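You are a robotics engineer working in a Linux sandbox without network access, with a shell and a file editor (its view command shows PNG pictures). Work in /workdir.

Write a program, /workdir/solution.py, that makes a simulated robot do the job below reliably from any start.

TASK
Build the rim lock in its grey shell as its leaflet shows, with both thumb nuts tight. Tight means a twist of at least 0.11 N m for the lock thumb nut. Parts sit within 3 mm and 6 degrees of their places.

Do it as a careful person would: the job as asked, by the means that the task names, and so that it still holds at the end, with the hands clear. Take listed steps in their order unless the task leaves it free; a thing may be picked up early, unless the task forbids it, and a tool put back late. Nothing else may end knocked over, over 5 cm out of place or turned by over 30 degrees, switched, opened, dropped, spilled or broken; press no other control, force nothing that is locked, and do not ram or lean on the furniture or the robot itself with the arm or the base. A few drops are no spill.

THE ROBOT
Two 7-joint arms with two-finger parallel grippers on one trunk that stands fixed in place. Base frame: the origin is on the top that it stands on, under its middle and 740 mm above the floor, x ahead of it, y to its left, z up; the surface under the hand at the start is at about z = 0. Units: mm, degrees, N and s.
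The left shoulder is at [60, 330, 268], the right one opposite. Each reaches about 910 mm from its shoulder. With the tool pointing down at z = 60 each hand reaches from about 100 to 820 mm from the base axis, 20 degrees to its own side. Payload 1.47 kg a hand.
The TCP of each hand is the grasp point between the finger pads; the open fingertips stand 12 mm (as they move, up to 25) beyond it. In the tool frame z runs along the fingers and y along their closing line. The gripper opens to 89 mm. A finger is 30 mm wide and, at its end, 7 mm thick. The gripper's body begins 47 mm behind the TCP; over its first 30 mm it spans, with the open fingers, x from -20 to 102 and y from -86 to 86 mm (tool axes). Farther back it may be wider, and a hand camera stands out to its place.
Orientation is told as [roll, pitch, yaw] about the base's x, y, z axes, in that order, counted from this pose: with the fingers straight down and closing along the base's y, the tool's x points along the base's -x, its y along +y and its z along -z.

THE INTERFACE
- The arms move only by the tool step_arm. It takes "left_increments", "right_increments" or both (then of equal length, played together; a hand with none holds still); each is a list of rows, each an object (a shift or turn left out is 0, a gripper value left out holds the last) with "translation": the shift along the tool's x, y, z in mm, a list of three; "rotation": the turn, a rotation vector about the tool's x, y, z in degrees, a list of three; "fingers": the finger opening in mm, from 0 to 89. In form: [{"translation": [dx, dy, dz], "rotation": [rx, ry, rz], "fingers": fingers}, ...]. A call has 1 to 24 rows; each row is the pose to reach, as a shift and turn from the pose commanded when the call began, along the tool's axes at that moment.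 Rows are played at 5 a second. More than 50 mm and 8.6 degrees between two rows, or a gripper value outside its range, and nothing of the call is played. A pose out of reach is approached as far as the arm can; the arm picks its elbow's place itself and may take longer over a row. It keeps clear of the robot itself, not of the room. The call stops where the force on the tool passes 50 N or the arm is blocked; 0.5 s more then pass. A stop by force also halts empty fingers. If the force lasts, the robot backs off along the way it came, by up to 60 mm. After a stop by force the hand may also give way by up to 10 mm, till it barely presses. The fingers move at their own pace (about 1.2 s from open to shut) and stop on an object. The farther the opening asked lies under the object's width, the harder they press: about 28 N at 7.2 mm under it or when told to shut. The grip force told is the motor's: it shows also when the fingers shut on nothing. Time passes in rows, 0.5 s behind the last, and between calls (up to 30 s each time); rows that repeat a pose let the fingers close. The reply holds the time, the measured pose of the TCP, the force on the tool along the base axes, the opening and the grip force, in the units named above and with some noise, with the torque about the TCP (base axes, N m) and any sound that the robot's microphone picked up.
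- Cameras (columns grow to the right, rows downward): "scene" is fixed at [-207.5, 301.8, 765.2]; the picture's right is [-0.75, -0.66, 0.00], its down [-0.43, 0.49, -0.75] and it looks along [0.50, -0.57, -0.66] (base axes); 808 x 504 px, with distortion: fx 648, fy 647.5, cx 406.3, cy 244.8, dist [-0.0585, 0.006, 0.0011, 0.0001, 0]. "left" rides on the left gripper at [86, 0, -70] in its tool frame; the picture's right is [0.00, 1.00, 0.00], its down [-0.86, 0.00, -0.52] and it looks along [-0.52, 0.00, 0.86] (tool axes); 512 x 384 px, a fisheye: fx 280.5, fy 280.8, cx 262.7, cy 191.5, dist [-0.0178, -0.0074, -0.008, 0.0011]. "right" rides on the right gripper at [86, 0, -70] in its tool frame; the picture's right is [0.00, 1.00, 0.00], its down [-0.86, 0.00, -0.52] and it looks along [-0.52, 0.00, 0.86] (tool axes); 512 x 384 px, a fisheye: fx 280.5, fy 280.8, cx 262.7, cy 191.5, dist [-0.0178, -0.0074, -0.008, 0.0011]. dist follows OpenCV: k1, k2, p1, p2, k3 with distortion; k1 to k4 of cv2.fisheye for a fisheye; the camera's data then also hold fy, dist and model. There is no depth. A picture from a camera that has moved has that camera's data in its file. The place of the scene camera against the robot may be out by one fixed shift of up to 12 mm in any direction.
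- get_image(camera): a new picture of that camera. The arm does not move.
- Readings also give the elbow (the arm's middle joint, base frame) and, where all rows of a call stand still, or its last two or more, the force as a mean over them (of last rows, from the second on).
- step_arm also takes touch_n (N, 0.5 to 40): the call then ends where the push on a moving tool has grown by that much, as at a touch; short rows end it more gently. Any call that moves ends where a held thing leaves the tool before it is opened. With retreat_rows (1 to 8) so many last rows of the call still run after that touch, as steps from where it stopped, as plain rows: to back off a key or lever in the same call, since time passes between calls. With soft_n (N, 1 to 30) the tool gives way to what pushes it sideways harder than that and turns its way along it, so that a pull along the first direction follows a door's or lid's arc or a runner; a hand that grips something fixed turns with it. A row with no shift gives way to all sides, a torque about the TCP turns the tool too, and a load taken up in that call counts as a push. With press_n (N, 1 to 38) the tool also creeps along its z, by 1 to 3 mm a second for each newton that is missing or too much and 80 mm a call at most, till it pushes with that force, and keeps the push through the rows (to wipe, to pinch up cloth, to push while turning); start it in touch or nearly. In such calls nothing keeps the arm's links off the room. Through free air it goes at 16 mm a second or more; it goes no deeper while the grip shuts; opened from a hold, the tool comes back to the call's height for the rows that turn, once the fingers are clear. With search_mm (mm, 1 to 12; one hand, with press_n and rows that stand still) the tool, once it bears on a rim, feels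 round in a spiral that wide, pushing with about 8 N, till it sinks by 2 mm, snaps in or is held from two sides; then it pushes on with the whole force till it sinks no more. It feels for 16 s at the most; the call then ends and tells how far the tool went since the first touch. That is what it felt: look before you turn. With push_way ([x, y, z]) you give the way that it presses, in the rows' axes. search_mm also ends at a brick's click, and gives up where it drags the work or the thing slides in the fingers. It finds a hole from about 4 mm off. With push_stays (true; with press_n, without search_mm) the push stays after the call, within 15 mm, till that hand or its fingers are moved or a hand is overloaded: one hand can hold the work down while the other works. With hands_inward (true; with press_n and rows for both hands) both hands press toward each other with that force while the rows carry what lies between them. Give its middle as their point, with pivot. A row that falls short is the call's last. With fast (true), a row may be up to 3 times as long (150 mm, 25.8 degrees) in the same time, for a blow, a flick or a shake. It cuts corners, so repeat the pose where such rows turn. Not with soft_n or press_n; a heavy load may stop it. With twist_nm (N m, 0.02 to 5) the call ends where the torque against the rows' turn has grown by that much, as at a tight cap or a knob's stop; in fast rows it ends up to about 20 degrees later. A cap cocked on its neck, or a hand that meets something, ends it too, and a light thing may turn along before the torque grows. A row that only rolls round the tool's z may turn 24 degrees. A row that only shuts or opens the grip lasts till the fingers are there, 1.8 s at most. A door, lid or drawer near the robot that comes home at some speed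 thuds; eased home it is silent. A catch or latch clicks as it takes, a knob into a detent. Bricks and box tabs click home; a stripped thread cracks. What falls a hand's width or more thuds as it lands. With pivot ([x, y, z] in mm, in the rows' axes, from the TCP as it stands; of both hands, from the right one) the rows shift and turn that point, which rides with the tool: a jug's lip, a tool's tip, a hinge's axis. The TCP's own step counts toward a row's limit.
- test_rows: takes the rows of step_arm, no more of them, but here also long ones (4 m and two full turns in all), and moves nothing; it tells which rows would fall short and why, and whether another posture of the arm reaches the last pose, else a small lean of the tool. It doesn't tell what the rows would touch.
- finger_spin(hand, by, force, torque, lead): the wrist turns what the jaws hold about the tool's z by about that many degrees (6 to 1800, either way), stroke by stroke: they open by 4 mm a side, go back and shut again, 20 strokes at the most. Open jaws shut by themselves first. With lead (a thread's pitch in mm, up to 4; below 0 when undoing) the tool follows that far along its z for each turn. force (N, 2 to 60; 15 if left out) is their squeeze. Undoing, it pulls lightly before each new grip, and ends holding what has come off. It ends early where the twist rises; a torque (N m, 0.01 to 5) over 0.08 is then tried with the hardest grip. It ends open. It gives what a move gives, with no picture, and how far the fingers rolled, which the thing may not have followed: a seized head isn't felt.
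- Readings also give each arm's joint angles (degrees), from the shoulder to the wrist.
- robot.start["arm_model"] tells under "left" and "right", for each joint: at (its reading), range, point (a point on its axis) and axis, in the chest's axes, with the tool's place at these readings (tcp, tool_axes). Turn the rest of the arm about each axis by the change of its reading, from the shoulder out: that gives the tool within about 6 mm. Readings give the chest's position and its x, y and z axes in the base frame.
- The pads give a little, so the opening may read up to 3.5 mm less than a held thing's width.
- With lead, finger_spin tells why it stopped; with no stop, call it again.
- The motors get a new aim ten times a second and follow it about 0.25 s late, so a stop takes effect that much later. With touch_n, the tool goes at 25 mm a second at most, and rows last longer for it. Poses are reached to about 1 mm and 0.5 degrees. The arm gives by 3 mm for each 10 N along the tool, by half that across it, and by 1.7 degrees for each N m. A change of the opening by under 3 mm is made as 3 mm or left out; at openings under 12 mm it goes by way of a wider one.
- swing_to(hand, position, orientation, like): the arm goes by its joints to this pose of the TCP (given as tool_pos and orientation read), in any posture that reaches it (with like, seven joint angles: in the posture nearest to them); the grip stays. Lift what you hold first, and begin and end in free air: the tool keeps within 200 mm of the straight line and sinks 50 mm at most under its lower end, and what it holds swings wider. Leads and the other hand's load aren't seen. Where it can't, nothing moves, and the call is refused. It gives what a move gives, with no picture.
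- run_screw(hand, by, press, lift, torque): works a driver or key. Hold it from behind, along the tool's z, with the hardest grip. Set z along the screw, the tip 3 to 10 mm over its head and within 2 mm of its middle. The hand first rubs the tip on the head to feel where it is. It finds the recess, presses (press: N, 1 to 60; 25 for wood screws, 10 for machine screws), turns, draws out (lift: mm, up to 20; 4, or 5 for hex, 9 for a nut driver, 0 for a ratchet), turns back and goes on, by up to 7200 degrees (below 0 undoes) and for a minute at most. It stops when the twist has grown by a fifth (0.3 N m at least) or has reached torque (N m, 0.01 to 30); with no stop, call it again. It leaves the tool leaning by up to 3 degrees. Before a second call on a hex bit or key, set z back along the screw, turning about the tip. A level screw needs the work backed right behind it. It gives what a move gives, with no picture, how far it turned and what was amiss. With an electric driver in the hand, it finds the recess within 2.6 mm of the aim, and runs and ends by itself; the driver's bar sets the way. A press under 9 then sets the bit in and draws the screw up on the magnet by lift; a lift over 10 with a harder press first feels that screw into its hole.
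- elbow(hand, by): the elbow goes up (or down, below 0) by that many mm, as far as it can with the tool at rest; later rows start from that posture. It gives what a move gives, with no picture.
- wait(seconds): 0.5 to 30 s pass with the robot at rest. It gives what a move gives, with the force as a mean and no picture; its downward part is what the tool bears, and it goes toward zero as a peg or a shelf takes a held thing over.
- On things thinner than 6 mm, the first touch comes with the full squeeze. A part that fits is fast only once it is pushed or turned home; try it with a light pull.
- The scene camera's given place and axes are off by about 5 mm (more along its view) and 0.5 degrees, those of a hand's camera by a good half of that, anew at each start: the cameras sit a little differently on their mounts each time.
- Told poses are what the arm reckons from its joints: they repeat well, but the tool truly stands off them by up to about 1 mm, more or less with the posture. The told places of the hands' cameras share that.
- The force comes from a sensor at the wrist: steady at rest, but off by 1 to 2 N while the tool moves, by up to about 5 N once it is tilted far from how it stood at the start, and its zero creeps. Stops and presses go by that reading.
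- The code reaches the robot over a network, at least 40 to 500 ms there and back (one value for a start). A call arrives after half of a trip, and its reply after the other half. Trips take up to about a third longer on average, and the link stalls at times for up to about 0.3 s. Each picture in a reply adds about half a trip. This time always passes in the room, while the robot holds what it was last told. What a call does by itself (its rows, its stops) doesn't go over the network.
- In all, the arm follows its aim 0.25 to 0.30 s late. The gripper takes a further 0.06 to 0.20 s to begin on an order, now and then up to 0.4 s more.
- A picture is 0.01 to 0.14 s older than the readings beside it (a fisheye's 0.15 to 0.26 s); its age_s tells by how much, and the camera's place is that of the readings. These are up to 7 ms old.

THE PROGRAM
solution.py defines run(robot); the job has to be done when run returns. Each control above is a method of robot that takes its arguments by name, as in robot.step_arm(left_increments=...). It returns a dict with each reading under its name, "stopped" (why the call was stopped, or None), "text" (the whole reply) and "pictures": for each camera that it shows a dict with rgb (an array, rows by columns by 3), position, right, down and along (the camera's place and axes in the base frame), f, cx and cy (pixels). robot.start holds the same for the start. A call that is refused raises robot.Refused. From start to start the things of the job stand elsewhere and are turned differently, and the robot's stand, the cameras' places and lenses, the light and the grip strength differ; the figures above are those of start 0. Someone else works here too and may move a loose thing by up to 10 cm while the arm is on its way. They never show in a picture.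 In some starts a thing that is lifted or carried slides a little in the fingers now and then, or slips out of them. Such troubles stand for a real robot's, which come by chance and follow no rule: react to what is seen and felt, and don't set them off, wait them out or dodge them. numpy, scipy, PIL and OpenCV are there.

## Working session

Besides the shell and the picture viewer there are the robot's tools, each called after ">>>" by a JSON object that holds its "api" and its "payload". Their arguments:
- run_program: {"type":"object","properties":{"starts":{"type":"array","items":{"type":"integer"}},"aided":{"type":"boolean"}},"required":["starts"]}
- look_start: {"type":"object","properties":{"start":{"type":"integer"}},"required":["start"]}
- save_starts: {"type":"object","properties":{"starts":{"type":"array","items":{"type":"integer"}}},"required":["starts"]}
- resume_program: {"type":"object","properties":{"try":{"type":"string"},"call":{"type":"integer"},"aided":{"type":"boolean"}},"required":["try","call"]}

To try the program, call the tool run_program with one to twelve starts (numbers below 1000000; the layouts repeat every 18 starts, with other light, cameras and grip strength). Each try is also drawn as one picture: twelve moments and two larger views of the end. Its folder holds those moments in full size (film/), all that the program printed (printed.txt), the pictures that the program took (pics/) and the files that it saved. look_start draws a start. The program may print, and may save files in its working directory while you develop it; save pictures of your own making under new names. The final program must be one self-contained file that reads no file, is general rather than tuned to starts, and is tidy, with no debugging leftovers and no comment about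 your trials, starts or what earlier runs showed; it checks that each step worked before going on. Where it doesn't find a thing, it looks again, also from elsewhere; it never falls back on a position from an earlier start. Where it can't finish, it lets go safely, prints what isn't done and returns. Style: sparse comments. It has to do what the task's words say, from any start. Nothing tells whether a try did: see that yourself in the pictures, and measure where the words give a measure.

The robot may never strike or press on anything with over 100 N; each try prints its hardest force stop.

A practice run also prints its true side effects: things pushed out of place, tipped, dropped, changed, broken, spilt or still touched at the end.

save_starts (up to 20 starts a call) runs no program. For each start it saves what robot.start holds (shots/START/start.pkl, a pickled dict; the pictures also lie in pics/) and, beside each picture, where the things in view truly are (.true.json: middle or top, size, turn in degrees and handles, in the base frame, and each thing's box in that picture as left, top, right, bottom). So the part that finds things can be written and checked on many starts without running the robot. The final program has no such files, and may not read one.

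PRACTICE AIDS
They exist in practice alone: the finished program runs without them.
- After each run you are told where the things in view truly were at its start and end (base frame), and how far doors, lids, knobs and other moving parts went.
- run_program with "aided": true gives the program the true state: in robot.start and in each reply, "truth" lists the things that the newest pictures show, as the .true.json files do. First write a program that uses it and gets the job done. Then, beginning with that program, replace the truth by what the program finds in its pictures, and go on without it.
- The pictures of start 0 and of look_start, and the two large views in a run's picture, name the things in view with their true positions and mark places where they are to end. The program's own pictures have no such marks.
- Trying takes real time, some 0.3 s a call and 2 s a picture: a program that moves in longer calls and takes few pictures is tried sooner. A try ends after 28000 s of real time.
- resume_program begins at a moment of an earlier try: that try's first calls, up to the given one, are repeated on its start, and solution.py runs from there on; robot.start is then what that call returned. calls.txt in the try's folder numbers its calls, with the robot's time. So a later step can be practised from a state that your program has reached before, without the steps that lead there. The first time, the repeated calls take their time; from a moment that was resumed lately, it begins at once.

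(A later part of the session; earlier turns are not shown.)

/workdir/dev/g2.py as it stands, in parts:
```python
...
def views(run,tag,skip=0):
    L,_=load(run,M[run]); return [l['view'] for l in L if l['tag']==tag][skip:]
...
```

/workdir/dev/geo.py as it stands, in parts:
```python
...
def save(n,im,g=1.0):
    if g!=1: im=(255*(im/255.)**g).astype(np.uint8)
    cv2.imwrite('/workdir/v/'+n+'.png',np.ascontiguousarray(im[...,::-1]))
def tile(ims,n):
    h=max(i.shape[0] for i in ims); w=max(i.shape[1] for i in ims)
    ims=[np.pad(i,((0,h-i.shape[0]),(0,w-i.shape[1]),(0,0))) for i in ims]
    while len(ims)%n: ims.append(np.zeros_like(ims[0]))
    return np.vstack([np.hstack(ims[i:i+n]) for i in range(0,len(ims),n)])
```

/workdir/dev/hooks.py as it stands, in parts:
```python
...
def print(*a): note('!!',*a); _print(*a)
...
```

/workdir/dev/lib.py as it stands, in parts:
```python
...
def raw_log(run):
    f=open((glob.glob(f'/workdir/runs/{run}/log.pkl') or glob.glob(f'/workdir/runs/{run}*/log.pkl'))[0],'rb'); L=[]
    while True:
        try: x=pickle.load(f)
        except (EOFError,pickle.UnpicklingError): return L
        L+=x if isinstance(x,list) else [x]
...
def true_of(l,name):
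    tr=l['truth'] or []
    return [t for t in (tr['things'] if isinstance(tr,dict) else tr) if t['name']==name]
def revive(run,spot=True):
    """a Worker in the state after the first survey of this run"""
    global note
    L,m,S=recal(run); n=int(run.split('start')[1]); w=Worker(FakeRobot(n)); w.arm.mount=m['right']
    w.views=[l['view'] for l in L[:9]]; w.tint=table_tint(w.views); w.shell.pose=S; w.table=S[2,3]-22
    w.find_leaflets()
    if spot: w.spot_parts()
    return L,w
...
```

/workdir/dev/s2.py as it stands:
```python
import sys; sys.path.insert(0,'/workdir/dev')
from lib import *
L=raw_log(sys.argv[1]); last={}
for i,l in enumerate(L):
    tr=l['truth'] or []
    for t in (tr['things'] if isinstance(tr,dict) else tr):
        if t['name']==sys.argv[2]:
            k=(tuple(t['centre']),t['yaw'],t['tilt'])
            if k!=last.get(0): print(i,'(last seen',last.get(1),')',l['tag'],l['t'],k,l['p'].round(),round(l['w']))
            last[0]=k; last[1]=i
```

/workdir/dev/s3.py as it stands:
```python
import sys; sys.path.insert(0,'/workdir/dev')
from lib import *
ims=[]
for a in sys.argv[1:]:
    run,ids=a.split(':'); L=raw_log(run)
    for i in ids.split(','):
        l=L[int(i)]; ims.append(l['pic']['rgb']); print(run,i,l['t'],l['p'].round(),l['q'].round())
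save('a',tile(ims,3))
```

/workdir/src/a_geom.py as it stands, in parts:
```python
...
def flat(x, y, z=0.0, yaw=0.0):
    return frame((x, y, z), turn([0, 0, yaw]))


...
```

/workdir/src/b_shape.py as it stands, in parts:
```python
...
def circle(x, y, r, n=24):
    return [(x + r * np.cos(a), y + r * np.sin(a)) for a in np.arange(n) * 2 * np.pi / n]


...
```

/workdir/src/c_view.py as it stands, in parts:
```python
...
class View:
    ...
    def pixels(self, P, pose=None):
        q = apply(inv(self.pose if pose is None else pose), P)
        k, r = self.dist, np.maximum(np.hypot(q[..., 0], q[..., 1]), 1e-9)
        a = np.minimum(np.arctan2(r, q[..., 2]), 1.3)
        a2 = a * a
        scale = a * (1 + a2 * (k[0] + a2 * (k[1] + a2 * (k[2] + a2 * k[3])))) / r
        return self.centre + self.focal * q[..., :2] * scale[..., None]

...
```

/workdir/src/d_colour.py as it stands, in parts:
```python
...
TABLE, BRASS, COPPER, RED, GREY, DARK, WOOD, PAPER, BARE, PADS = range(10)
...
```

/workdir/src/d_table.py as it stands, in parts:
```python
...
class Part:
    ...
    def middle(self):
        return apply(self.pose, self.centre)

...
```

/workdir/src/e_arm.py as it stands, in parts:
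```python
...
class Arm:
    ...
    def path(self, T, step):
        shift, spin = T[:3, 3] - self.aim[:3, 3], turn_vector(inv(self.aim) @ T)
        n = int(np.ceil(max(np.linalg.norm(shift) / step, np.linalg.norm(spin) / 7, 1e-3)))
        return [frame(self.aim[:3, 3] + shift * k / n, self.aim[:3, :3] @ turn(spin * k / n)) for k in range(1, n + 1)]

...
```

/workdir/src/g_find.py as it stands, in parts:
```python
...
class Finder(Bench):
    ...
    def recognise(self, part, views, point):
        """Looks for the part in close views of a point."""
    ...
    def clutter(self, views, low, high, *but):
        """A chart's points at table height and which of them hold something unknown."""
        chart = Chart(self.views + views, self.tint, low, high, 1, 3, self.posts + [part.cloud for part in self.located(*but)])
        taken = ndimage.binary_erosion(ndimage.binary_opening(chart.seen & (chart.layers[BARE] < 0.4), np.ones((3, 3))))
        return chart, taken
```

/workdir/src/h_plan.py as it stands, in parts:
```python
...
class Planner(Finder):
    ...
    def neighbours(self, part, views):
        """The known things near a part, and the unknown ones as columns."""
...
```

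View /workdir/v/a.png

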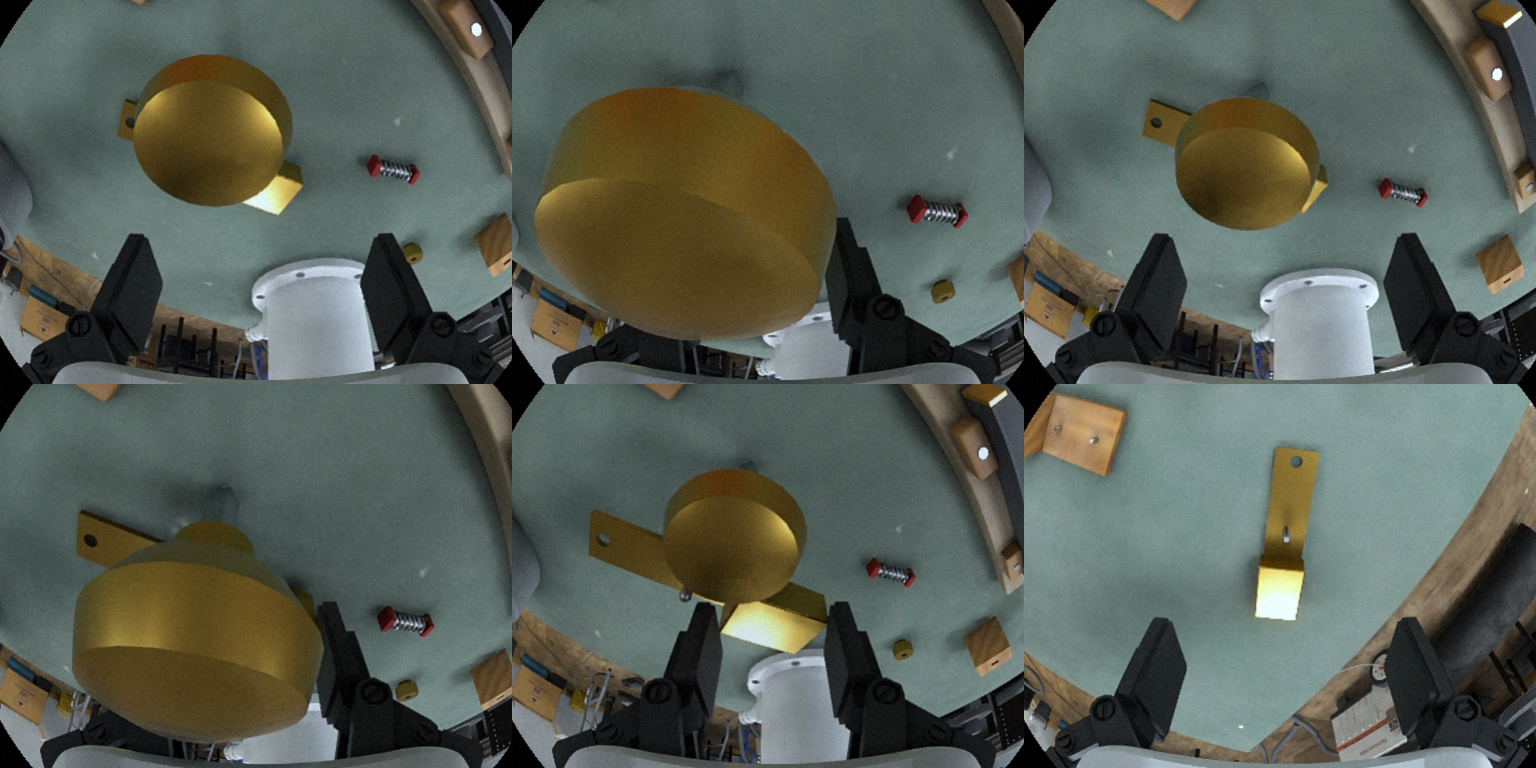

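```bash
cd /workdir; cat src/d_colour.py; grep -n "== latch spring" -A70 runs/028_start54/notes.txt | cut -c1-170 | head -90
```

```text
# ---------------------------------------------------------------- finding things by colour

TABLE, BRASS, COPPER, RED, GREY, DARK, WOOD, PAPER, BARE, PADS = range(10)


def ramp(x, low, high):
    return np.clip((x - low) / (high - low), 0, 1)


def tones(view):
    """Red against green, blue against green and brightness, as logarithms."""
    r, g, b = np.moveaxis(np.log(cv2.GaussianBlur(view.image, (0, 0), 0.6) + 2), 2, 0)
    return r - g, b - g, g


def table_tint(views):
    """The commonest tint in the views."""
    bins, counts = np.linspace(-0.6, 0.4, 201), 0
    for view in views:
        red, blue, light = tones(view)
        use = (view.clear > 0) & (light > 3.7) & (light < 5.3)
        counts = counts + np.histogram2d(red[use], blue[use], (bins, bins))[0]
    return bins[list(np.unravel_index(ndimage.gaussian_filter(counts, 3).argmax(), counts.shape))] + 0.0025


def colours(view, tint):
    """For each pixel, how well it matches each of the colours, from 0 to 255. They are judged against the table."""
    if view.colours is None:
        red, blue, light = tones(view)
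        table = (view.clear > 0) & (np.hypot(red - tint[0], blue - tint[1]) < 0.05) & (light > 3.5)
        own = [np.median(x[table]) for x in (red, blue, light)] if table.sum() > 3000 else [*tint, 4.8]
        red, blue, light = red - own[0], blue - own[1], light - own[2]
        glare = ramp(view.image[..., :2].min(2), 225, 250)
        brass = ramp(-blue - red, 0.06, 0.24) * ramp(blue, -1.7, -1.35)
        view.colours = (255 * np.dstack([
            ramp(np.hypot(red, blue), 0.14, 0.06) * (1 - glare),
            np.maximum(brass, 0.8 * glare),
            np.maximum(ramp(red, 0.5, 0.66) * ramp(-blue, 0.2, 0.35), ramp(view.image[..., 0], 215, 245) * ramp(red + blue, 0.05, 0.12) * ramp(red, 0.2, 0.3)),
            ramp(np.minimum(red, red + 1.5 * blue), 0.18, 0.45),
            ramp(np.minimum(red, blue), 0.015, 0.055) * ramp(red, 0.35, 0.22),
            ramp(-light, 0.6, 1.1),
            ramp(red, 0.12, 0.22) * ramp(-blue, 0.02, 0.1) * (1 - brass),
            ramp(red, 0.04, 0.08) * ramp(red, 0.3, 0.2) * ramp(blue, -0.06, 0.0) * ramp(light, 0.0, 0.2)])).astype(np.uint8)
    return view.colours


class Chart:
    """The colours on a level plane, put together from the views that look most nearly straight down on each spot.

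    BARE is high where any view shows the table. What the known clouds of points cover is left out.
    """

    def __init__(self, views, tint, low, high, z, cell, known=()):
        self.cell = cell
        x, y = np.meshgrid(np.arange(low[0], high[0], cell), np.arange(low[1], high[1], cell))
        self.points = np.dstack([x, y, np.full_like(x, z)]).astype(np.float32)
        total, weights, bare = np.zeros((*x.shape, 8), np.float32), np.zeros(x.shape, np.float32), np.zeros(x.shape, np.float32)
        for view in views:
            reach = 2 * (view.eye[2] - z)
            box = np.ix_(np.abs(y[:, 0] - view.eye[1]) < reach, np.abs(x[0] - view.eye[0]) < reach)
            points = self.points[box]
            if points.size:
                uv, ray = view.pixels(points), view.eye - points
                distance = np.linalg.norm(ray, axis=2)
                seen = view.shows(uv, view.without(known)) & (ray[..., 2] > 0.45 * distance)
                found = view.sample(uv, colours(view, tint)) / np.float32(255)
                weight = (seen * (ray[..., 2] / distance) ** 6 * (300 / distance) ** 4).astype(np.float32)
                total[box] += found * weight[..., None]
                weights[box] += weight
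                bare[box] = np.maximum(bare[box], cv2.blur(found[..., TABLE] * seen, (2, 2)))
        self.seen = weights > 0
        self.layers = [*np.moveaxis(total / np.maximum(weights, 1e-12)[..., None], 2, 0).copy(), bare]

    def matches(self, shape, poses, count=4):
        """The best places for the shape in any of these poses about the origin, as (score, pose), best first."""
        best, which = np.full(self.seen.shape, -1.0, np.float32), np.zeros(self.seen.shape, int)
        for k, T in enumerate(poses):
            score = sum(cv2.filter2D(self.layers[colour], -1, kernel, borderType=cv2.BORDER_CONSTANT)
                        for colour, kernel in stencil(shape, T, self.cell).items())
            which[score > best] = k
            best = np.maximum(best, score)
        rows, columns = np.nonzero((best == ndimage.maximum_filter(best, int(16 / self.cell) + 1)) & (best > 0.1))
        order = np.argsort(-best[rows, columns])[:count]
        return [(best[i, j], moved(poses[which[i, j]], self.points[i, j] * (1, 1, 0))) for i, j in zip(rows[order], columns[order])]


def paint(size, outlines):
    """A map of colour + 1 from (pixels, colour) pairs, the later over the earlier; 0 is nothing and 10 any colour."""
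    labels = np.zeros(size, np.uint8)
    for pixels, colour in outlines:
        cv2.fillConvexPoly(labels, cv2.convexHull((pixels * 16).round().astype(np.int32)), 10 if colour is None else colour + 1, shift=4)
    return labels


def rewards(labels, near, far):
    """Weights for each colour that reward a painted map's look and punish its main colour in the halo from near to far."""
    away = cv2.distanceTransform((labels == 0).astype(np.uint8), cv2.DIST_L2, 3)
    halo = (away > near) & (away < far)
    halo = halo / np.float32(max(halo.sum(), 1))
    areas = {colour: np.sum(labels == colour + 1) for colour in range(9) if np.any(labels == colour + 1)}
    total = sum(area ** 0.5 for area in areas.values())
    weights = {colour: (labels == colour + 1) / np.float32(area ** 0.5 * total) for colour, area in areas.items()}
    if areas:
        weights[max(areas, key=areas.get)] -= 0.8 * halo
    return weights, halo


def stencil(shape, T, cell, fine=3):
    """The rewards for the shape as seen from above, about the origin."""
    patches = sorted(((apply(T, P), colour) for P, colour in shape.patches), key=lambda patch: patch[0][:, 2].max())
    half = int(max(np.abs(P[:, :2]).max() for P, _ in patches) / cell + 9 / cell) + 1
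    size = 2 * half + 1
    labels = paint((size * fine, size * fine), [((P[:, :2] / cell + half + 0.5) * fine - 0.5, colour) for P, colour in patches])
    weights, halo = rewards(labels, 2.5 * fine / cell, 8 * fine / cell)
    body = (labels > 0) & (labels != BARE + 1)
    weights[BARE] = weights.get(BARE, 0.35 * halo) - body * 0.7 / body.sum()
    return {colour: cv2.resize(weight.astype(np.float32), (size, size), interpolation=cv2.INTER_AREA) * fine ** 2
            for colour, weight in weights.items()}


def likeness(shape, T, view, tint, known=()):
    """How well the view's colours fit the shape at T, and on how many pixels that rests."""
    eye = apply(inv(T), view.eye)
    patches = sorted(shape.patches, key=lambda patch: np.sign(eye[2]) * patch[0][:, 2].max())
    labels = paint(view.clear.shape, [(view.pixels(apply(T, P)), colour) for P, colour in patches])
    x, y, w, h = cv2.boundingRect(labels)
    box = np.s_[max(y - 16, 0):y + h + 16, max(x - 16, 0):x + w + 16]
    labels, clear = labels[box], view.without(known)[box]
    scale = view.focal[0] / np.linalg.norm(eye)
    found = colours(view, tint)[box] * clear[..., None]
    score = sum(np.sum(found[..., colour] * weight) for colour, weight in rewards(labels, 1 + 1.5 * scale, 2 + 5 * scale)[0].items())
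    body = (labels > 0) & (labels < 10)
    return score / 255, body.sum() * (np.sum(clear[body]) / max(body.sum(), 1)) ** 4


80:== latch spring 520.70 80
81-  recognise ((1.82 239.43 -199.61 -0.01) (0.86 209.57 -202.61 -0.09))
82-  plan (90 0 0) 0.00 cost 2.31 span 9.70 opening 19.70 seat True
83-  pick 1.91 [#82 true [240.0, -199.0, 5.0] yaw -177.0 tilt 0 | est [ 239.4 -199.6    4.8] 4.0]
84-  floor True -0.22
85-  width 9.90
86-  gripped 0.54 [#83 d [0.7 0.6 0.2] dyaw -180 tilt 0/0.0]
87-  STOP stopped in row 15 (right hand): the held thing left the tool; the commanded pose is now the measured one 1.24 0.46 (383.00 -305.00 97.10) 0.00 ()
88-!! stopped on the way; trying again
89-  recognise ((0.07 509.18 -357.47 -0.15) (-4.42 418.29 -333.50 -0.15))
90-  hunt 190 (397.49 -304.10 27.33) -89.59 5.56 (((398.00 -304.00 27.00) -90.00 90))
91-  plan (90 0 0) 5.56 cost 38.04 span 9.70 opening 12.70 seat True
92-  push 11.80 (57.23 37.83 10.30) (0.00 0.00 -1.00) 0 (0.09 -18.00 0.00) False
93-    rub 9.60
94-  STOP None 13.30 0.10 (369.50 -307.40 52.70) 0.00 ()
95-    pushed (-0.25 -17.93 -3.70) (0.50 -0.70 -0.50)
96-  recognise ((0.24 519.70 -389.40 -0.10) (-3.24 289.97 -346.23 -0.15))
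97-  hunt 202 (397.35 -304.09 27.17) -89.44 2.91 (((398.00 -304.00 27.00) -90.00 90))
98-  plan (90 0 0) 2.91 cost 37.60 span 9.70 opening 12.70 seat True
99-  pick 1.82 [#96 true [398.0, -304.0, 27.0] yaw -90.0 tilt 90 | est [ 397.4 -304.1   27.2] -89.4]
100-  floor True 19.02
101-!! the fingers met something above the latch spring; trying again
102-  recognise ((0.10 511.37 -363.75 -0.17) (-3.74 292.99 -346.27 -0.15))
103-  hunt 201 (397.40 -303.98 26.95) -89.35 3.72 (((398.00 -304.00 27.00) -90.00 90))
104-  plan (90 0 0) 3.72 cost 38.26 span 9.70 opening 12.70 seat True
105-  push 42.72 (20.33 76.38 4.55) (0.00 0.00 -1.00) 50 (4.00 0.04 0.00) True
106-    pushed (5.38 0.09 0.49) (0.50 0.80 -0.40)
107-  recognise ((0.24 520.91 -389.39 -0.10) (-3.64 407.82 -345.50 -0.16))
108-  hunt 186 (397.52 -308.12 27.56) -88.54 3.29 (((398.00 -308.00 27.00) -90.00 90))
109-  plan (90 0 0) 3.29 cost 36.24 span 9.70 opening 12.70 seat True
110-  push 25.04 (58.03 37.43 10.58) (0.00 0.00 -1.00) 0 (0.42 -18.00 0.00) False
111-    rub -1.38
112-  STOP None 13.61 2.22 (381.20 -309.10 51.60) 0.00 ()
113-    pushed (0.68 -5.83 -5.08) (16.70 -1.80 2.50)
114-  STOP None 12.52 2.06 (371.90 -309.50 92.50) 0.00 ()
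115-  recognise ((0.15 373.51 -439.57 -0.16) (-3.71 292.51 -346.32 -0.15))
116-  hunt 184 (397.47 -308.16 27.22) -88.29 3.84 (((398.00 -308.00 27.00) -89.00 90))
117-  plan (90 0 0) 3.84 cost 37.24 span 9.70 opening 12.70 seat True
118-  pick 1.10 [#115 true [398.0, -308.0, 27.0] yaw -89.0 tilt 90 | est [ 397.5 -308.2   27.2] -88.3]
119-  floor True 19.03
120-!! the fingers met something above the latch spring; trying again
121-  recognise ((0.24 520.85 -389.47 -0.09) (-3.19 290.29 -346.18 -0.16))
122-  hunt 183 (397.39 -308.06 27.16) -87.86 3.50 (((398.00 -308.00 27.00) -89.00 90))
123-  plan (0 0 0) 3.50 cost 52.73 span 33.80 opening 38.80 seat False
124-  push 48.84 (56.67 76.27 10.56) (0.00 0.00 -1.00) 50 (-23.99 -0.84 0.00) False
125-    rub -0.43
126-    pushed (-23.76 0.08 -0.73) (0.30 -2.30 3.40)
127-  recognise ((0.25 520.38 -389.06 -0.10) (-3.30 290.39 -346.57 -0.16))
128-  hunt 200 (395.46 -285.26 27.20) -89.12 0.00 (((396.00 -285.00 27.00) -89.00 90))
129-  plan (90 0 0) 0.00 cost 38.47 span 9.70 opening 12.70 seat True
130-  push 39.09 (85.85 37.28 20.59) (0.35 -0.35 -0.87) 50 (-12.00 -0.16 0.00) True
131-    pushed (-14.47 -0.66 -0.34) (0.50 -0.90 -0.80)
132-  recognise ((0.26 519.74 -388.63 -0.16) (-4.30 407.76 -345.03 -0.16))
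133-  hunt 193 (395.13 -272.57 27.07) -87.65 2.64 (((396.00 -272.00 27.00) -87.00 90))
134-  plan (90 0 0) 2.64 cost 38.43 span 9.70 opening 12.70 seat True
135-  pick 1.64 [#134 true [396.0, -272.0, 27.0] yaw -87.0 tilt 90 | est [ 395.1 -272.6   27.1] -87.7]
136-  floor True 19.61
137-!! the fingers met something above the latch spring; trying again
138-  recognise ((-2.61 407.17 -346.22 -0.16) (-2.84 279.61 -334.64 -0.17))
139-  hunt 196 (395.19 -272.71 26.84) 92.45 0.00 (((396.00 -272.00 27.00) -87.00 90))
140-  plan (90 0 0) 0.00 cost 38.39 span 9.70 opening 12.70 seat True
141-  push 39.04 (54.16 75.07 4.55) (0.00 0.00 -1.00) 50 (-11.99 -0.49 0.00) True
142-    pushed (-13.75 0.17 0.29) (0.60 -0.80 -0.40)
143-  recognise ((-2.61 279.51 -334.49 -0.17) (-2.81 291.12 -155.18 -0.16))
144-  hunt 198 (394.74 -259.80 27.05) 92.42 0.00 (((395.00 -260.00 27.00) -87.00 90))
145-  plan (90 0 0) 0.00 cost 37.67 span 9.70 opening 12.70 seat True
146-  push 38.53 (-24.74 73.79 4.54) (0.00 0.00 -1.00) 50 (11.99 0.48 0.00) True
147-    pushed (13.75 0.76 0.50) (0.60 -0.80 -0.60)
148-  recognise ((-2.74 407.19 -346.54 -0.16) (-3.08 292.14 -347.02 -0.17))
149-  hunt 197 (395.35 -273.00 26.69) 92.23 2.86 (((396.00 -273.00 27.00) -88.00 90))
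150-  plan (90 0 0) 2.86 cost 38.30 span 9.70 opening 12.70 seat True
```

```bash
cd /workdir; python dev/s2.py 028_start52 "door knob" | head -8; grep -n "== follower" -A200 runs/028_start52/notes.txt | grep -v "test every\|    shell\|in hand\|  down\|recognise" | cut -c1-175 | head -120
```

```text
0 (last seen None )  12.2 ((311.0, -509.0, 38.0), 7.0, 0) [ 124. -572.  320.] 89
174 (last seen 173 ) follower 1563.0 ((311.0, -510.0, 38.0), 7.0, 0) [ 259. -655.  107.] 88
237 (last seen 236 ) knob 2395.9 ((316.0, -468.0, 16.0), -20.0, 73) [ 338. -473.   99.] 89
290 (last seen 289 ) knob 2945.4 ((278.0, -633.0, 15.0), -120.0, 72) [ 247. -653.   75.] 88
296 (last seen 295 ) knob 2993.5 ((277.0, -632.0, 15.0), -119.0, 72) [ 306. -647.   35.] 45
297 (last seen 296 ) knob 3008.4 ((355.0, -262.0, 113.0), -3.0, 1) [ 352. -270.  150.] 45
298 (last seen 297 ) knob 3011.2 ((353.0, -261.0, 98.0), -3.0, 1) [ 351. -269.  135.] 45
299 (last seen 298 ) knob 3013.9 ((355.0, -262.0, 99.0), -3.0, 1) [ 352. -270.  136.] 45
186:== follower 1229.50 144
188-  plan (90 -12 0) 12.00 cost 19.01 span 31.30 opening 41.30 seat False
189-  pick 1.47 [#146 true [205.0, -197.0, 10.0] yaw -145.0 tilt 0 | est [ 205.3 -196.8   10.3] -145.0]
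190-  floor True 0.00
191-  width 30.80
192-  gripped 0.65 [#147 d [-0.2  0.7 -0.3] dyaw 2 tilt 0/0.0]
193-  STOP stopped in row 2 (right hand): the held thing left the tool; the commanded pose is now the measured one 0.96 0.30 (213.50 -191.80 79.30) 22.40 ()
194-!! stopped on the way; trying again
196-  hunt 135 (230.83 -200.80 7.90) -89.05 93.59 (((230.00 -201.00 7.00) -104.00 90))
197-  plan pinch 15.19 cost 20.28 span 19.28 opening 29.28 seat False
198-  pick 1.14 [#154 true [230.0, -201.0, 7.0] yaw -104.0 tilt 90 | est [ 230.8 -200.8    7.9] -89.1]
199-  touch 6.17
200-!! the fingers met something above the follower; trying again
202-  hunt 133 (230.99 -200.68 7.51) -92.61 92.42 (((230.00 -201.00 7.00) -104.00 90))
203-  plan pinch 15.12 cost 24.55 span 32.31 opening 42.31 seat False
204-  pick 1.17 [#161 true [230.0, -201.0, 7.0] yaw -104.0 tilt 90 | est [ 231.  -200.7    7.5] -92.6]
205-  touch 0.77
206-  width 30.80
207-  carried 29 (9.90 0.20 -10.10 0.06 0.64 -0.78 -0.51)
208-  put down (251.30 -659.46) 30.92 -1.26
210-  hunt 130 (240.00 -638.43 6.79) 4.78 91.54 (((240.00 -638.00 7.00) 9.00 90))
211-  plan pinch 1.54 cost 27.42 span 19.70 opening 29.70 seat False
212-  pick 1.21 [#167 true [240.0, -638.0, 7.0] yaw 9.0 tilt 90 | est [ 240.  -638.4    6.8] 4.8]
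213-  touch 2.14
214-  width 19.60
215-  carried 17 (26.25 0.04 -26.20 0.14 0.99 1.07 -0.85)
216-  put down (238.45 -669.45) 45.00 -3.74
218-  hunt 132 (254.56 -659.79 8.52) -103.33 93.03 (((255.00 -659.00 7.00) -82.00 90))
219-  plan pinch 15.00 cost 19.30 span 18.76 opening 28.76 seat False
220-  pick 1.08 [#173 true [255.0, -659.0, 7.0] yaw -82.0 tilt 90 | est [ 254.6 -659.8    8.5] -103.3]
221-  width 18.00
222-  carried 24 (-3.72 -0.03 3.60 0.06 -0.09 -0.12 0.06)
223-  put down (243.59 -653.43) 33.03 5.63
225-  hunt 138 (249.07 -668.68 6.93) 144.01 91.06 (((250.00 -668.00 7.00) 148.00 90))
226-  plan pinch 15.51 cost 20.02 span 19.21 opening 29.21 seat False
227-  pick 1.31 [#179 true [250.0, -668.0, 7.0] yaw 148.0 tilt 90 | est [ 249.1 -668.7    6.9] 144.0]
228-  width 17.60
229-  carried 13 (-12.77 -0.12 12.70 0.22 0.22 -0.80 -0.18)
230-  put down (244.18 -652.65) 36.09 1.09
232-  hunt 136 (245.08 -676.98 6.40) 139.51 89.22 (((246.00 -677.00 7.00) 138.00 90))
233-  plan pinch 15.00 cost 19.55 span 19.56 opening 29.56 seat False
234-  pick 1.26 [#185 true [246.0, -677.0, 7.0] yaw 138.0 tilt 90 | est [ 245.1 -677.     6.4] 139.5]
235-  width 17.60
236-  carried 16 (-15.34 0.16 15.70 -0.08 -0.34 0.68 0.30)
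237-  put down (242.06 -652.60) 27.52 -1.00
239-  hunt 159 (244.95 -657.31 10.27) -152.22 0.00 (((245.00 -657.00 10.00) -152.00 0))
240-  plan (0 0 0) 0.00 cost 1.03 span 18.30 opening 28.30 seat True
241-  pick 1.39 [#191 true [245.0, -657.0, 10.0] yaw -152.0 tilt 0 | est [ 244.8 -657.3   10.1] -153.3]
242-  floor True 0.31
243-  width 18.00
244-  gripped 0.58 [#192 d [-0.1  1.1 -0.5] dyaw -1 tilt 0/0.0]
245-  carried 27 (-24.29 -2.95 24.70 0.00 15.70 1.65 -12.87)
253-  check follower (0.81 0.04 3.25) 1.16 (0.69 341) [#199 true [360.0, -262.0, 32.0] yaw -91.0 tilt 0 | est [ 360.1 -262.3   32.2] -93.4]
254-== cover 1806.70 200
255-  check dead bolt (0.26 0.05 1.88) 1.02 (0.61 553) [#199 true [322.0, -219.0, 31.0] yaw -90.0 tilt 0 | est [ 322.6 -219.8   30.6] -88.9]
256-  check copper lever (0.44 0.43 0.45) 1.89 (0.77 687) [#199 true [322.0, -243.0, 33.0] yaw -89.0 tilt 0 | est [ 322.1 -242.5   33.4] -89.4]
257-  check latch bolt (0.25 0.22 1.97) 1.58 (0.68 1068) [#199 true [379.0, -223.0, 31.0] yaw -91.0 tilt 0 | est [ 379.5 -223.6   30.5] -90.8]
258-  check latch spring (0.46 0.56 0.53) 1.51 (0.66 281) [#199 true [383.0, -306.0, 27.0] yaw -91.0 tilt 0 | est [ 383.7 -305.8   27.8] 89.4]
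259-  check follower (0.86 0.09 3.48) 1.17 (0.69 341) [#199 true [360.0, -262.0, 32.0] yaw -91.0 tilt 0 | est [ 360.  -262.4   32.2] -93.6]
261-  plan (18 0 0) 6.71 cost 3.53 span 32.20 opening 42.20 seat True
262-  pick 1.81 [#202 true [453.0, -545.0, 16.0] yaw -10.0 tilt 7 | est [ 453.1 -545.2   16.7] -10.7]
263-  floor True -0.06
264-  width 31.20
265-  gripped 0.74 [#203 d [-0.2  0.2 -0.7] dyaw 1 tilt 7/6.5]
266-  carried 21 (-21.82 -1.15 24.10 -0.51 13.36 0.82 -9.46)
274-  check cover (0.26 0.03 0.19) 1.89 (0.76 1021) [#210 true [350.0, -250.0, 50.0] yaw -90.0 tilt 0 | est [ 350.1 -250.2   50.4] -90.1]
275-== first thumb nut 1893.70 211
277-  plan (0 0 0) 0.00 cost 1.01 span 19.30 opening 29.30 seat True
278-  pick 1.95 [#213 true [366.0, -393.0, 7.0] yaw 100.0 tilt 0 | est [ 366.5 -393.     7.2] 0.0]
279-  floor True 0.42
280-  width 17.60
281-  gripped 0.72 [#214 d [-0.4  0.1 -0.6] dyaw 97 tilt 1/0.0]
282-  carried 11 (-15.37 -0.86 16.30 0.02 7.85 0.43 -5.58)
288-  spin None 1090.00 (0.01 -0.40 4.16) ()
289-  spin the twist at the wrist rose to the torque asked for 1043.00 (-0.39 -0.60 2.06) ()
290-  check first thumb nut (0.03 0.18 0.35) 1.94 (0.84 342) [#220 true [353.0, -210.0, 52.0] yaw 119.0 tilt 0 | est [ 353.5 -210.    52.4] -90.2]
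291-== second thumb nut 2105.10 221
293-  plan (0 -12 0) 12.00 cost 19.01 span 19.30 opening 29.30 seat False
294-  pick 1.90 [#223 true [164.0, -468.0, 7.0] yaw -81.0 tilt 0 | est [ 164.6 -468.8    7.4] 0.0]
295-  floor True 0.39
296-  width 17.60
297-  gripped 0.67 [#224 d [ 0.4 -0.  -0.3] dyaw -82 tilt 1/0.0]
299-  carried 12 (-1.30 -0.03 1.50 0.18 -0.14 -0.33 0.39)
300-  put down (318.00 -608.00) 0.00 -0.20
302-  plan (0 0 0) 0.00 cost 1.00 span 19.30 opening 29.30 seat True
303-  pick 2.02 [#228 true [319.0, -608.0, 7.0] yaw -82.0 tilt 0 | est [ 318.7 -608.     7.2] 0.0]
304-  floor True 0.35
305-  width 18.80
306-  gripped 0.75 [#229 d [ 0.   0.7 -0.5] dyaw -82 tilt 0/0.0]
307-  carried 20 (-18.92 -2.01 21.90 -0.25 16.89 1.66 -12.62)
315-  spin None 1090.00 (-0.04 -0.61 2.06) ()
316-  spin None 900.00 (0.06 -0.21 -0.44) ()
317-  spin the twist at the wrist rose to the torque asked for 188.00 (0.16 -0.01 -1.24) ()
318-  check second thumb nut (0.29 0.02 0.31) 1.80 (0.81 340) [#236 true [322.0, -308.0, 52.0] yaw -51.0 tilt 0 | est [ 321.9 -308.2   52.2] -90.2]
319-== knob 2391.10 237
321-  hunt 138 (315.97 -468.43 16.12) -10.20 72.68 (((316.00 -468.00 16.00) -20.00 73))
323-  hunt 148 (315.69 -468.60 16.39) -10.01 73.37 (((316.00 -468.00 16.00) -20.00 73))
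324-  plan (0 -42 0) 33.70 cost 48.79 span 46.80 opening 51.80 seat True
325-  pick 1.40 [#247 true [316.0, -468.0, 16.0] yaw -20.0 tilt 73 | est [ 315.7 -468.6   16.4] -10.0]
326-  touch 9.24
327-!! the fingers met something above the knob; trying again
329-  hunt 148 (315.68 -468.61 16.47) -10.00 73.29 (((316.00 -468.00 16.00) -20.00 73))
330-  plan (0 -42 0) 31.29 cost 58.76 span 46.80 opening 51.80 seat True
331-  pick 1.41 [#253 true [316.0, -468.0, 16.0] yaw -20.0 tilt 73 | est [ 315.7 -468.6   16.5] -10.0]
332-  touch 4.05
333-!! the fingers met something above the knob; trying again
335-  hunt 149 (315.61 -468.62 16.40) -9.94 73.31 (((316.00 -468.00 16.00) -20.00 73))
336-  plan (0 42 0) 33.64 cost 71.48 span 46.80 opening 51.80 seat True
337-  pick 1.85 [#259 true [316.0, -468.0, 16.0] yaw -20.0 tilt 73 | est [ 315.6 -468.6   16.4] -9.9]
338-  touch 7.43
339-!! the fingers met something above the knob; trying again
341-  hunt 148 (315.61 -468.71 16.61) -9.92 73.42 (((316.00 -468.00 16.00) -20.00 73))
342-  plan (0 42 0) 33.74 cost 73.98 span 46.80 opening 51.80 seat True
343-  pick 1.73 [#265 true [316.0, -468.0, 16.0] yaw -20.0 tilt 73 | est [ 315.6 -468.7   16.6] -9.9]
344-  touch 16.47
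345-!! the fingers met something above the knob; trying again
347-  hunt 148 (315.76 -468.62 16.48) -10.07 73.28 (((316.00 -468.00 16.00) -20.00 73))
348-  plan (0 -42 0) 33.61 cost 82.60 span 46.80 opening 51.80 seat True
349-  pick 1.40 [#271 true [316.0, -468.0, 16.0] yaw -20.0 tilt 73 | est [ 315.8 -468.6   16.5] -10.1]
350-  touch 9.17
```

```bash
cd /workdir; python dev/s3.py 028_start52:234,235,236,237,238,239; awk '$2>2385 && $2<2402' runs/028_start52/calls.txt; python - <<'E'
import sys; sys.path.insert(0,'/workdir/dev')
from lib import *
L=raw_log('028_start52')
for i in range(228,240): print(i,L[i]['p'].round(),L[i]['R'][:,2].round(2),[(t['centre'],t['tilt']) for t in true_of(L[i],'door knob')])
E
```

```text
028_start52 234 2382.2 [ 356. -253.  152.] [ 14. -27.   0. 156.   0.  51.  44.]
028_start52 235 2386.7 [ 354. -246.  152.] [ 17. -27.  -1. 156.  -1.  51. -44.]
028_start52 236 2391.1 [ 347. -247.  152.] [  18.  -29.   -2.  157.   -1.   51. -128.]
028_start52 237 2395.9 [ 338. -473.   99.] [-26. -18.  -1. 159.  -0.  39. -81.]
028_start52 238 2401.7 [ 286. -545.   98.] [-46. -18.   2. 159.   1.  39.  81.]
028_start52 239 2405.9 [ 326. -505.  122.] [-34. -20.   1. 156.   0.  44. 132.]
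1202 2385.5 s swing_to
1203 2386.7 s wait
1204 2387.0 s get_image
1205 2389.8 s swing_to
1206 2391.1 s wait
1207 2391.3 s get_image
1208 2394.6 s swing_to
1209 2395.9 s wait
1210 2396.1 s get_image
1211 2400.5 s swing_to
1212 2401.7 s wait
228 [ 319. -608.   74.] [-0.  0. -1.] [([311.0, -510.0, 38.0], 0)]
229 [ 318. -609.   29.] [ 0.  0. -1.] [([311.0, -510.0, 38.0], 0)]
230 [ 323. -308.  103.] [ 0.   -0.01 -1.  ] [([311.0, -510.0, 38.0], 0)]
231 [ 322. -309.   88.] [-0.  0. -1.] [([311.0, -510.0, 38.0], 0)]
232 [ 323. -308.   87.] [ 0.01 -0.   -1.  ] [([311.0, -510.0, 38.0], 0)]
233 [ 349. -255.  152.] [ 0.  0. -1.] [([311.0, -510.0, 38.0], 0)]
234 [ 356. -253.  152.] [-0.  0. -1.] [([311.0, -510.0, 38.0], 0)]
235 [ 354. -246.  152.] [-0. -0. -1.] [([311.0, -510.0, 38.0], 0)]
236 [ 347. -247.  152.] [ 0.  0. -1.] [([311.0, -510.0, 38.0], 0)]
237 [ 338. -473.   99.] [ 0. -0. -1.] [([316.0, -468.0, 16.0], 73)]
238 [ 286. -545.   98.] [ 0.  0. -1.] [([316.0, -468.0, 16.0], 73)]
239 [ 326. -505.  122.] [-0. -0. -1.] [([316.0, -468.0, 16.0], 73)]
```

View /workdir/v/a.png

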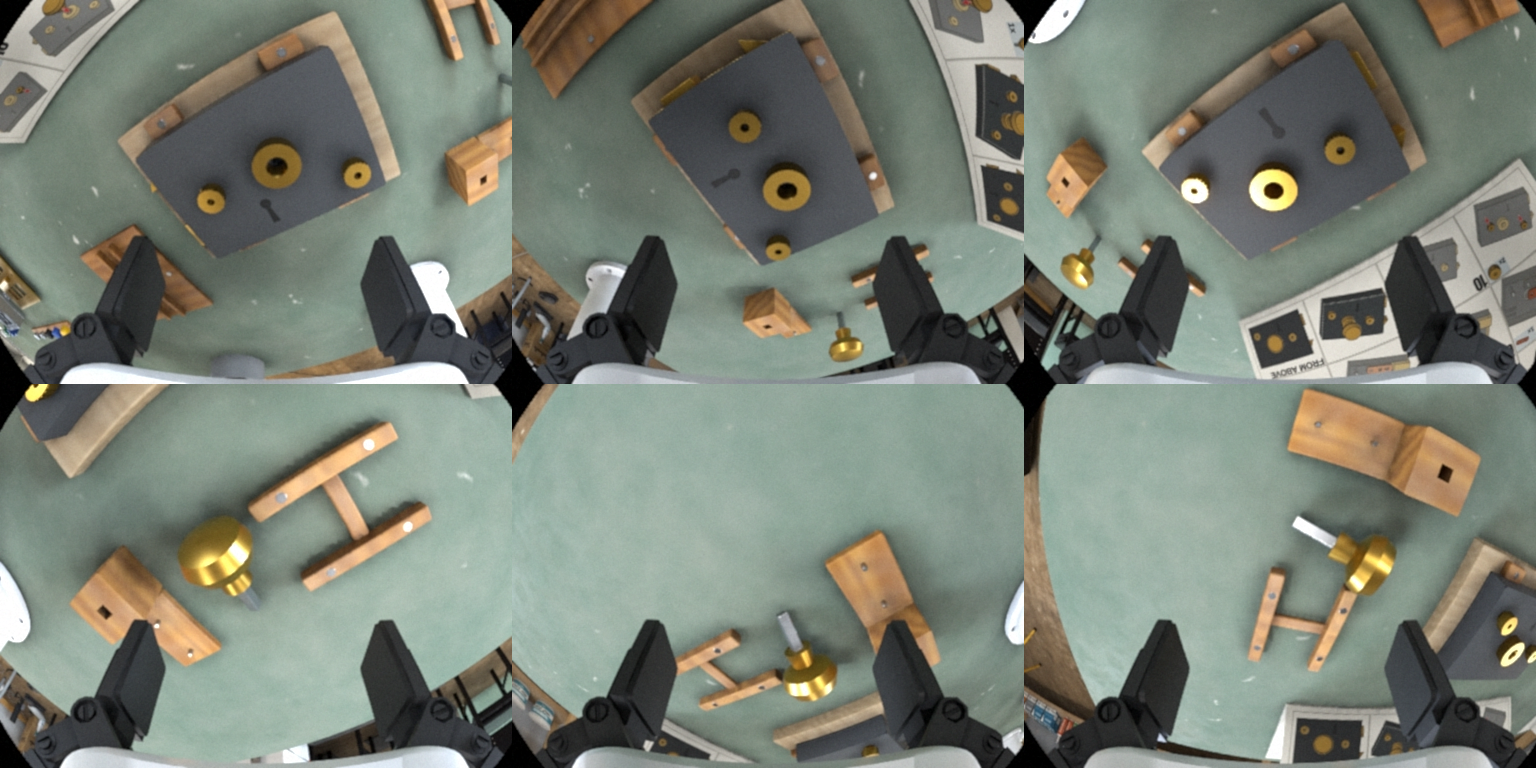

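```bash
cd /workdir; cat > dev/c1.py <<'E'
import sys; sys.path.insert(0,'/workdir/dev')
from lib import *
L,w=revive('028_start52',False)
k=w.named['knob']; views=[L[i]['view'] for i in range(243,247)]
for i in range(237,248): print(i,L[i]['p'].round())
k.pose=flat(311,-510); k.fallen=True
print(w.recognise(k,views,np.array([316,-468,16.])), k.bottom, w.table)
chart,taken=w.clutter(views,k.middle[:2]-90,k.middle[:2]+90)
pts=w.neighbours(k,views); print(len(pts))
ims=[]
for v in views[:2]:
    im=v.rgb.copy()
    for u in v.pixels(pts[np.abs(pts[:,2]-1)<0.01]): cv2.circle(im,tuple(int(x) for x in u),1,(255,0,255),-1)
    ims.append(im)
ims.append(cv2.resize(np.dstack([255*chart.layers[BARE],255*taken,255*chart.layers[WOOD]]).astype(np.uint8)[::-1],(512,384),interpolation=0))
save('a',tile(ims,3))
E
python dev/c1.py
```

```text
237 [ 338. -473.   99.]
238 [ 286. -545.   98.]
239 [ 326. -505.  122.]
240 [ 300. -501.  122.]
241 [ 312. -523.  122.]
242 [ 338. -429.   76.]
243 [ 295. -508.   76.]
244 [ 329. -463.  100.]
245 [ 304. -461.  100.]
246 [ 319. -482.  100.]
247 [ 336. -415.   72.]
  recognise [(np.float64(0.1470174804293921), np.float64(296.88709791766587), np.float64(-366.0471181888024), np.float64(0.43459476272403963)), (np.float64(0.030328163195323665), np.float64(429.79241000404687), np.float64(-531.0554797495261), np.float64(0.42894785042802014))]Traceback (most recent call last):
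  File "/workdir/dev/c1.py", line 7, in <module>
    print(w.recognise(k,views,np.array([316,-468,16.])), k.bottom, w.table)
          ~~~~~~~~~~~^^^^^^^^^^^^^^^^^^^^^^^^^^^^^^^^^^
  File "/workdir/src/g_find.py", line 186, in recognise
    note("  hunt", int(100 * found[-1][0]), apply(found[-1][1], part.centre), yaw_of(found[-1][1]), tilt_of(found[-1][1]), true_list(part))  # DEBUG
                                                                                                                           ^^^^^^^^^
NameError: name 'true_list' is not defined
```

View /workdir/v/a.png

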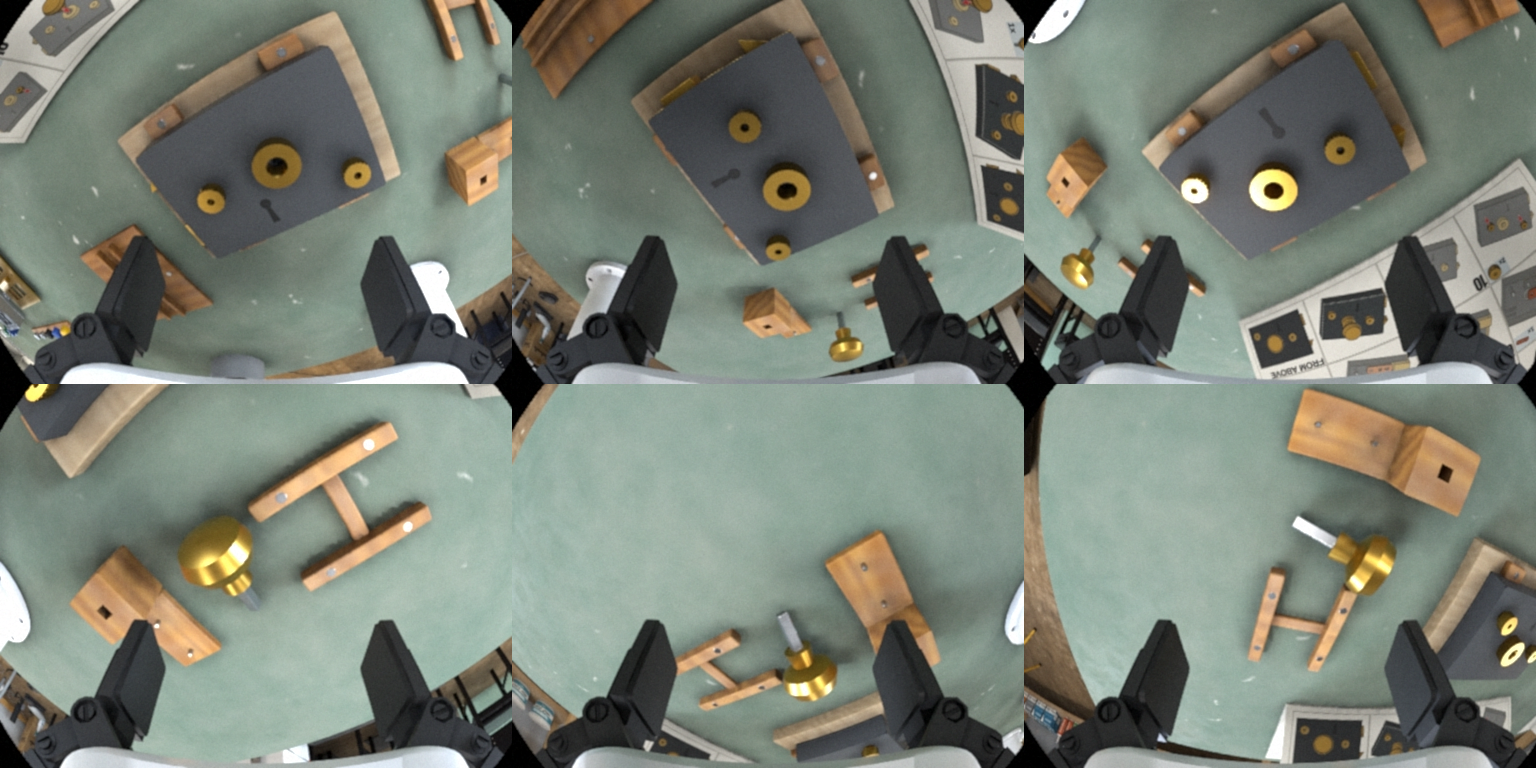

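```bash
cd /workdir; cat >> dev/lib.py <<'E'
def true_list(p): return ''
def truth_error(b,p): return ''
def truth_in_hand(b,p): return ''
def _fmt(x):
    if isinstance(x,(float,np.floating)): return f'{x:.2f}'
    if isinstance(x,(tuple,list,np.ndarray)): return '('+' '.join(_fmt(y) for y in x)+')'
    return str(x)
def note(*a): print(' '.join(_fmt(x) for x in a))
E
sed -i '/for i in range(237,248)/d' dev/c1.py; python dev/c1.py
```

```text
  recognise ((0.15 296.89 -366.05 0.43) (0.03 429.79 -531.06 0.43))
  hunt 147 (315.76 -468.49 16.15) -9.99 73.33 
True 0.7981379832977034 0.4400000000000013
15367
```

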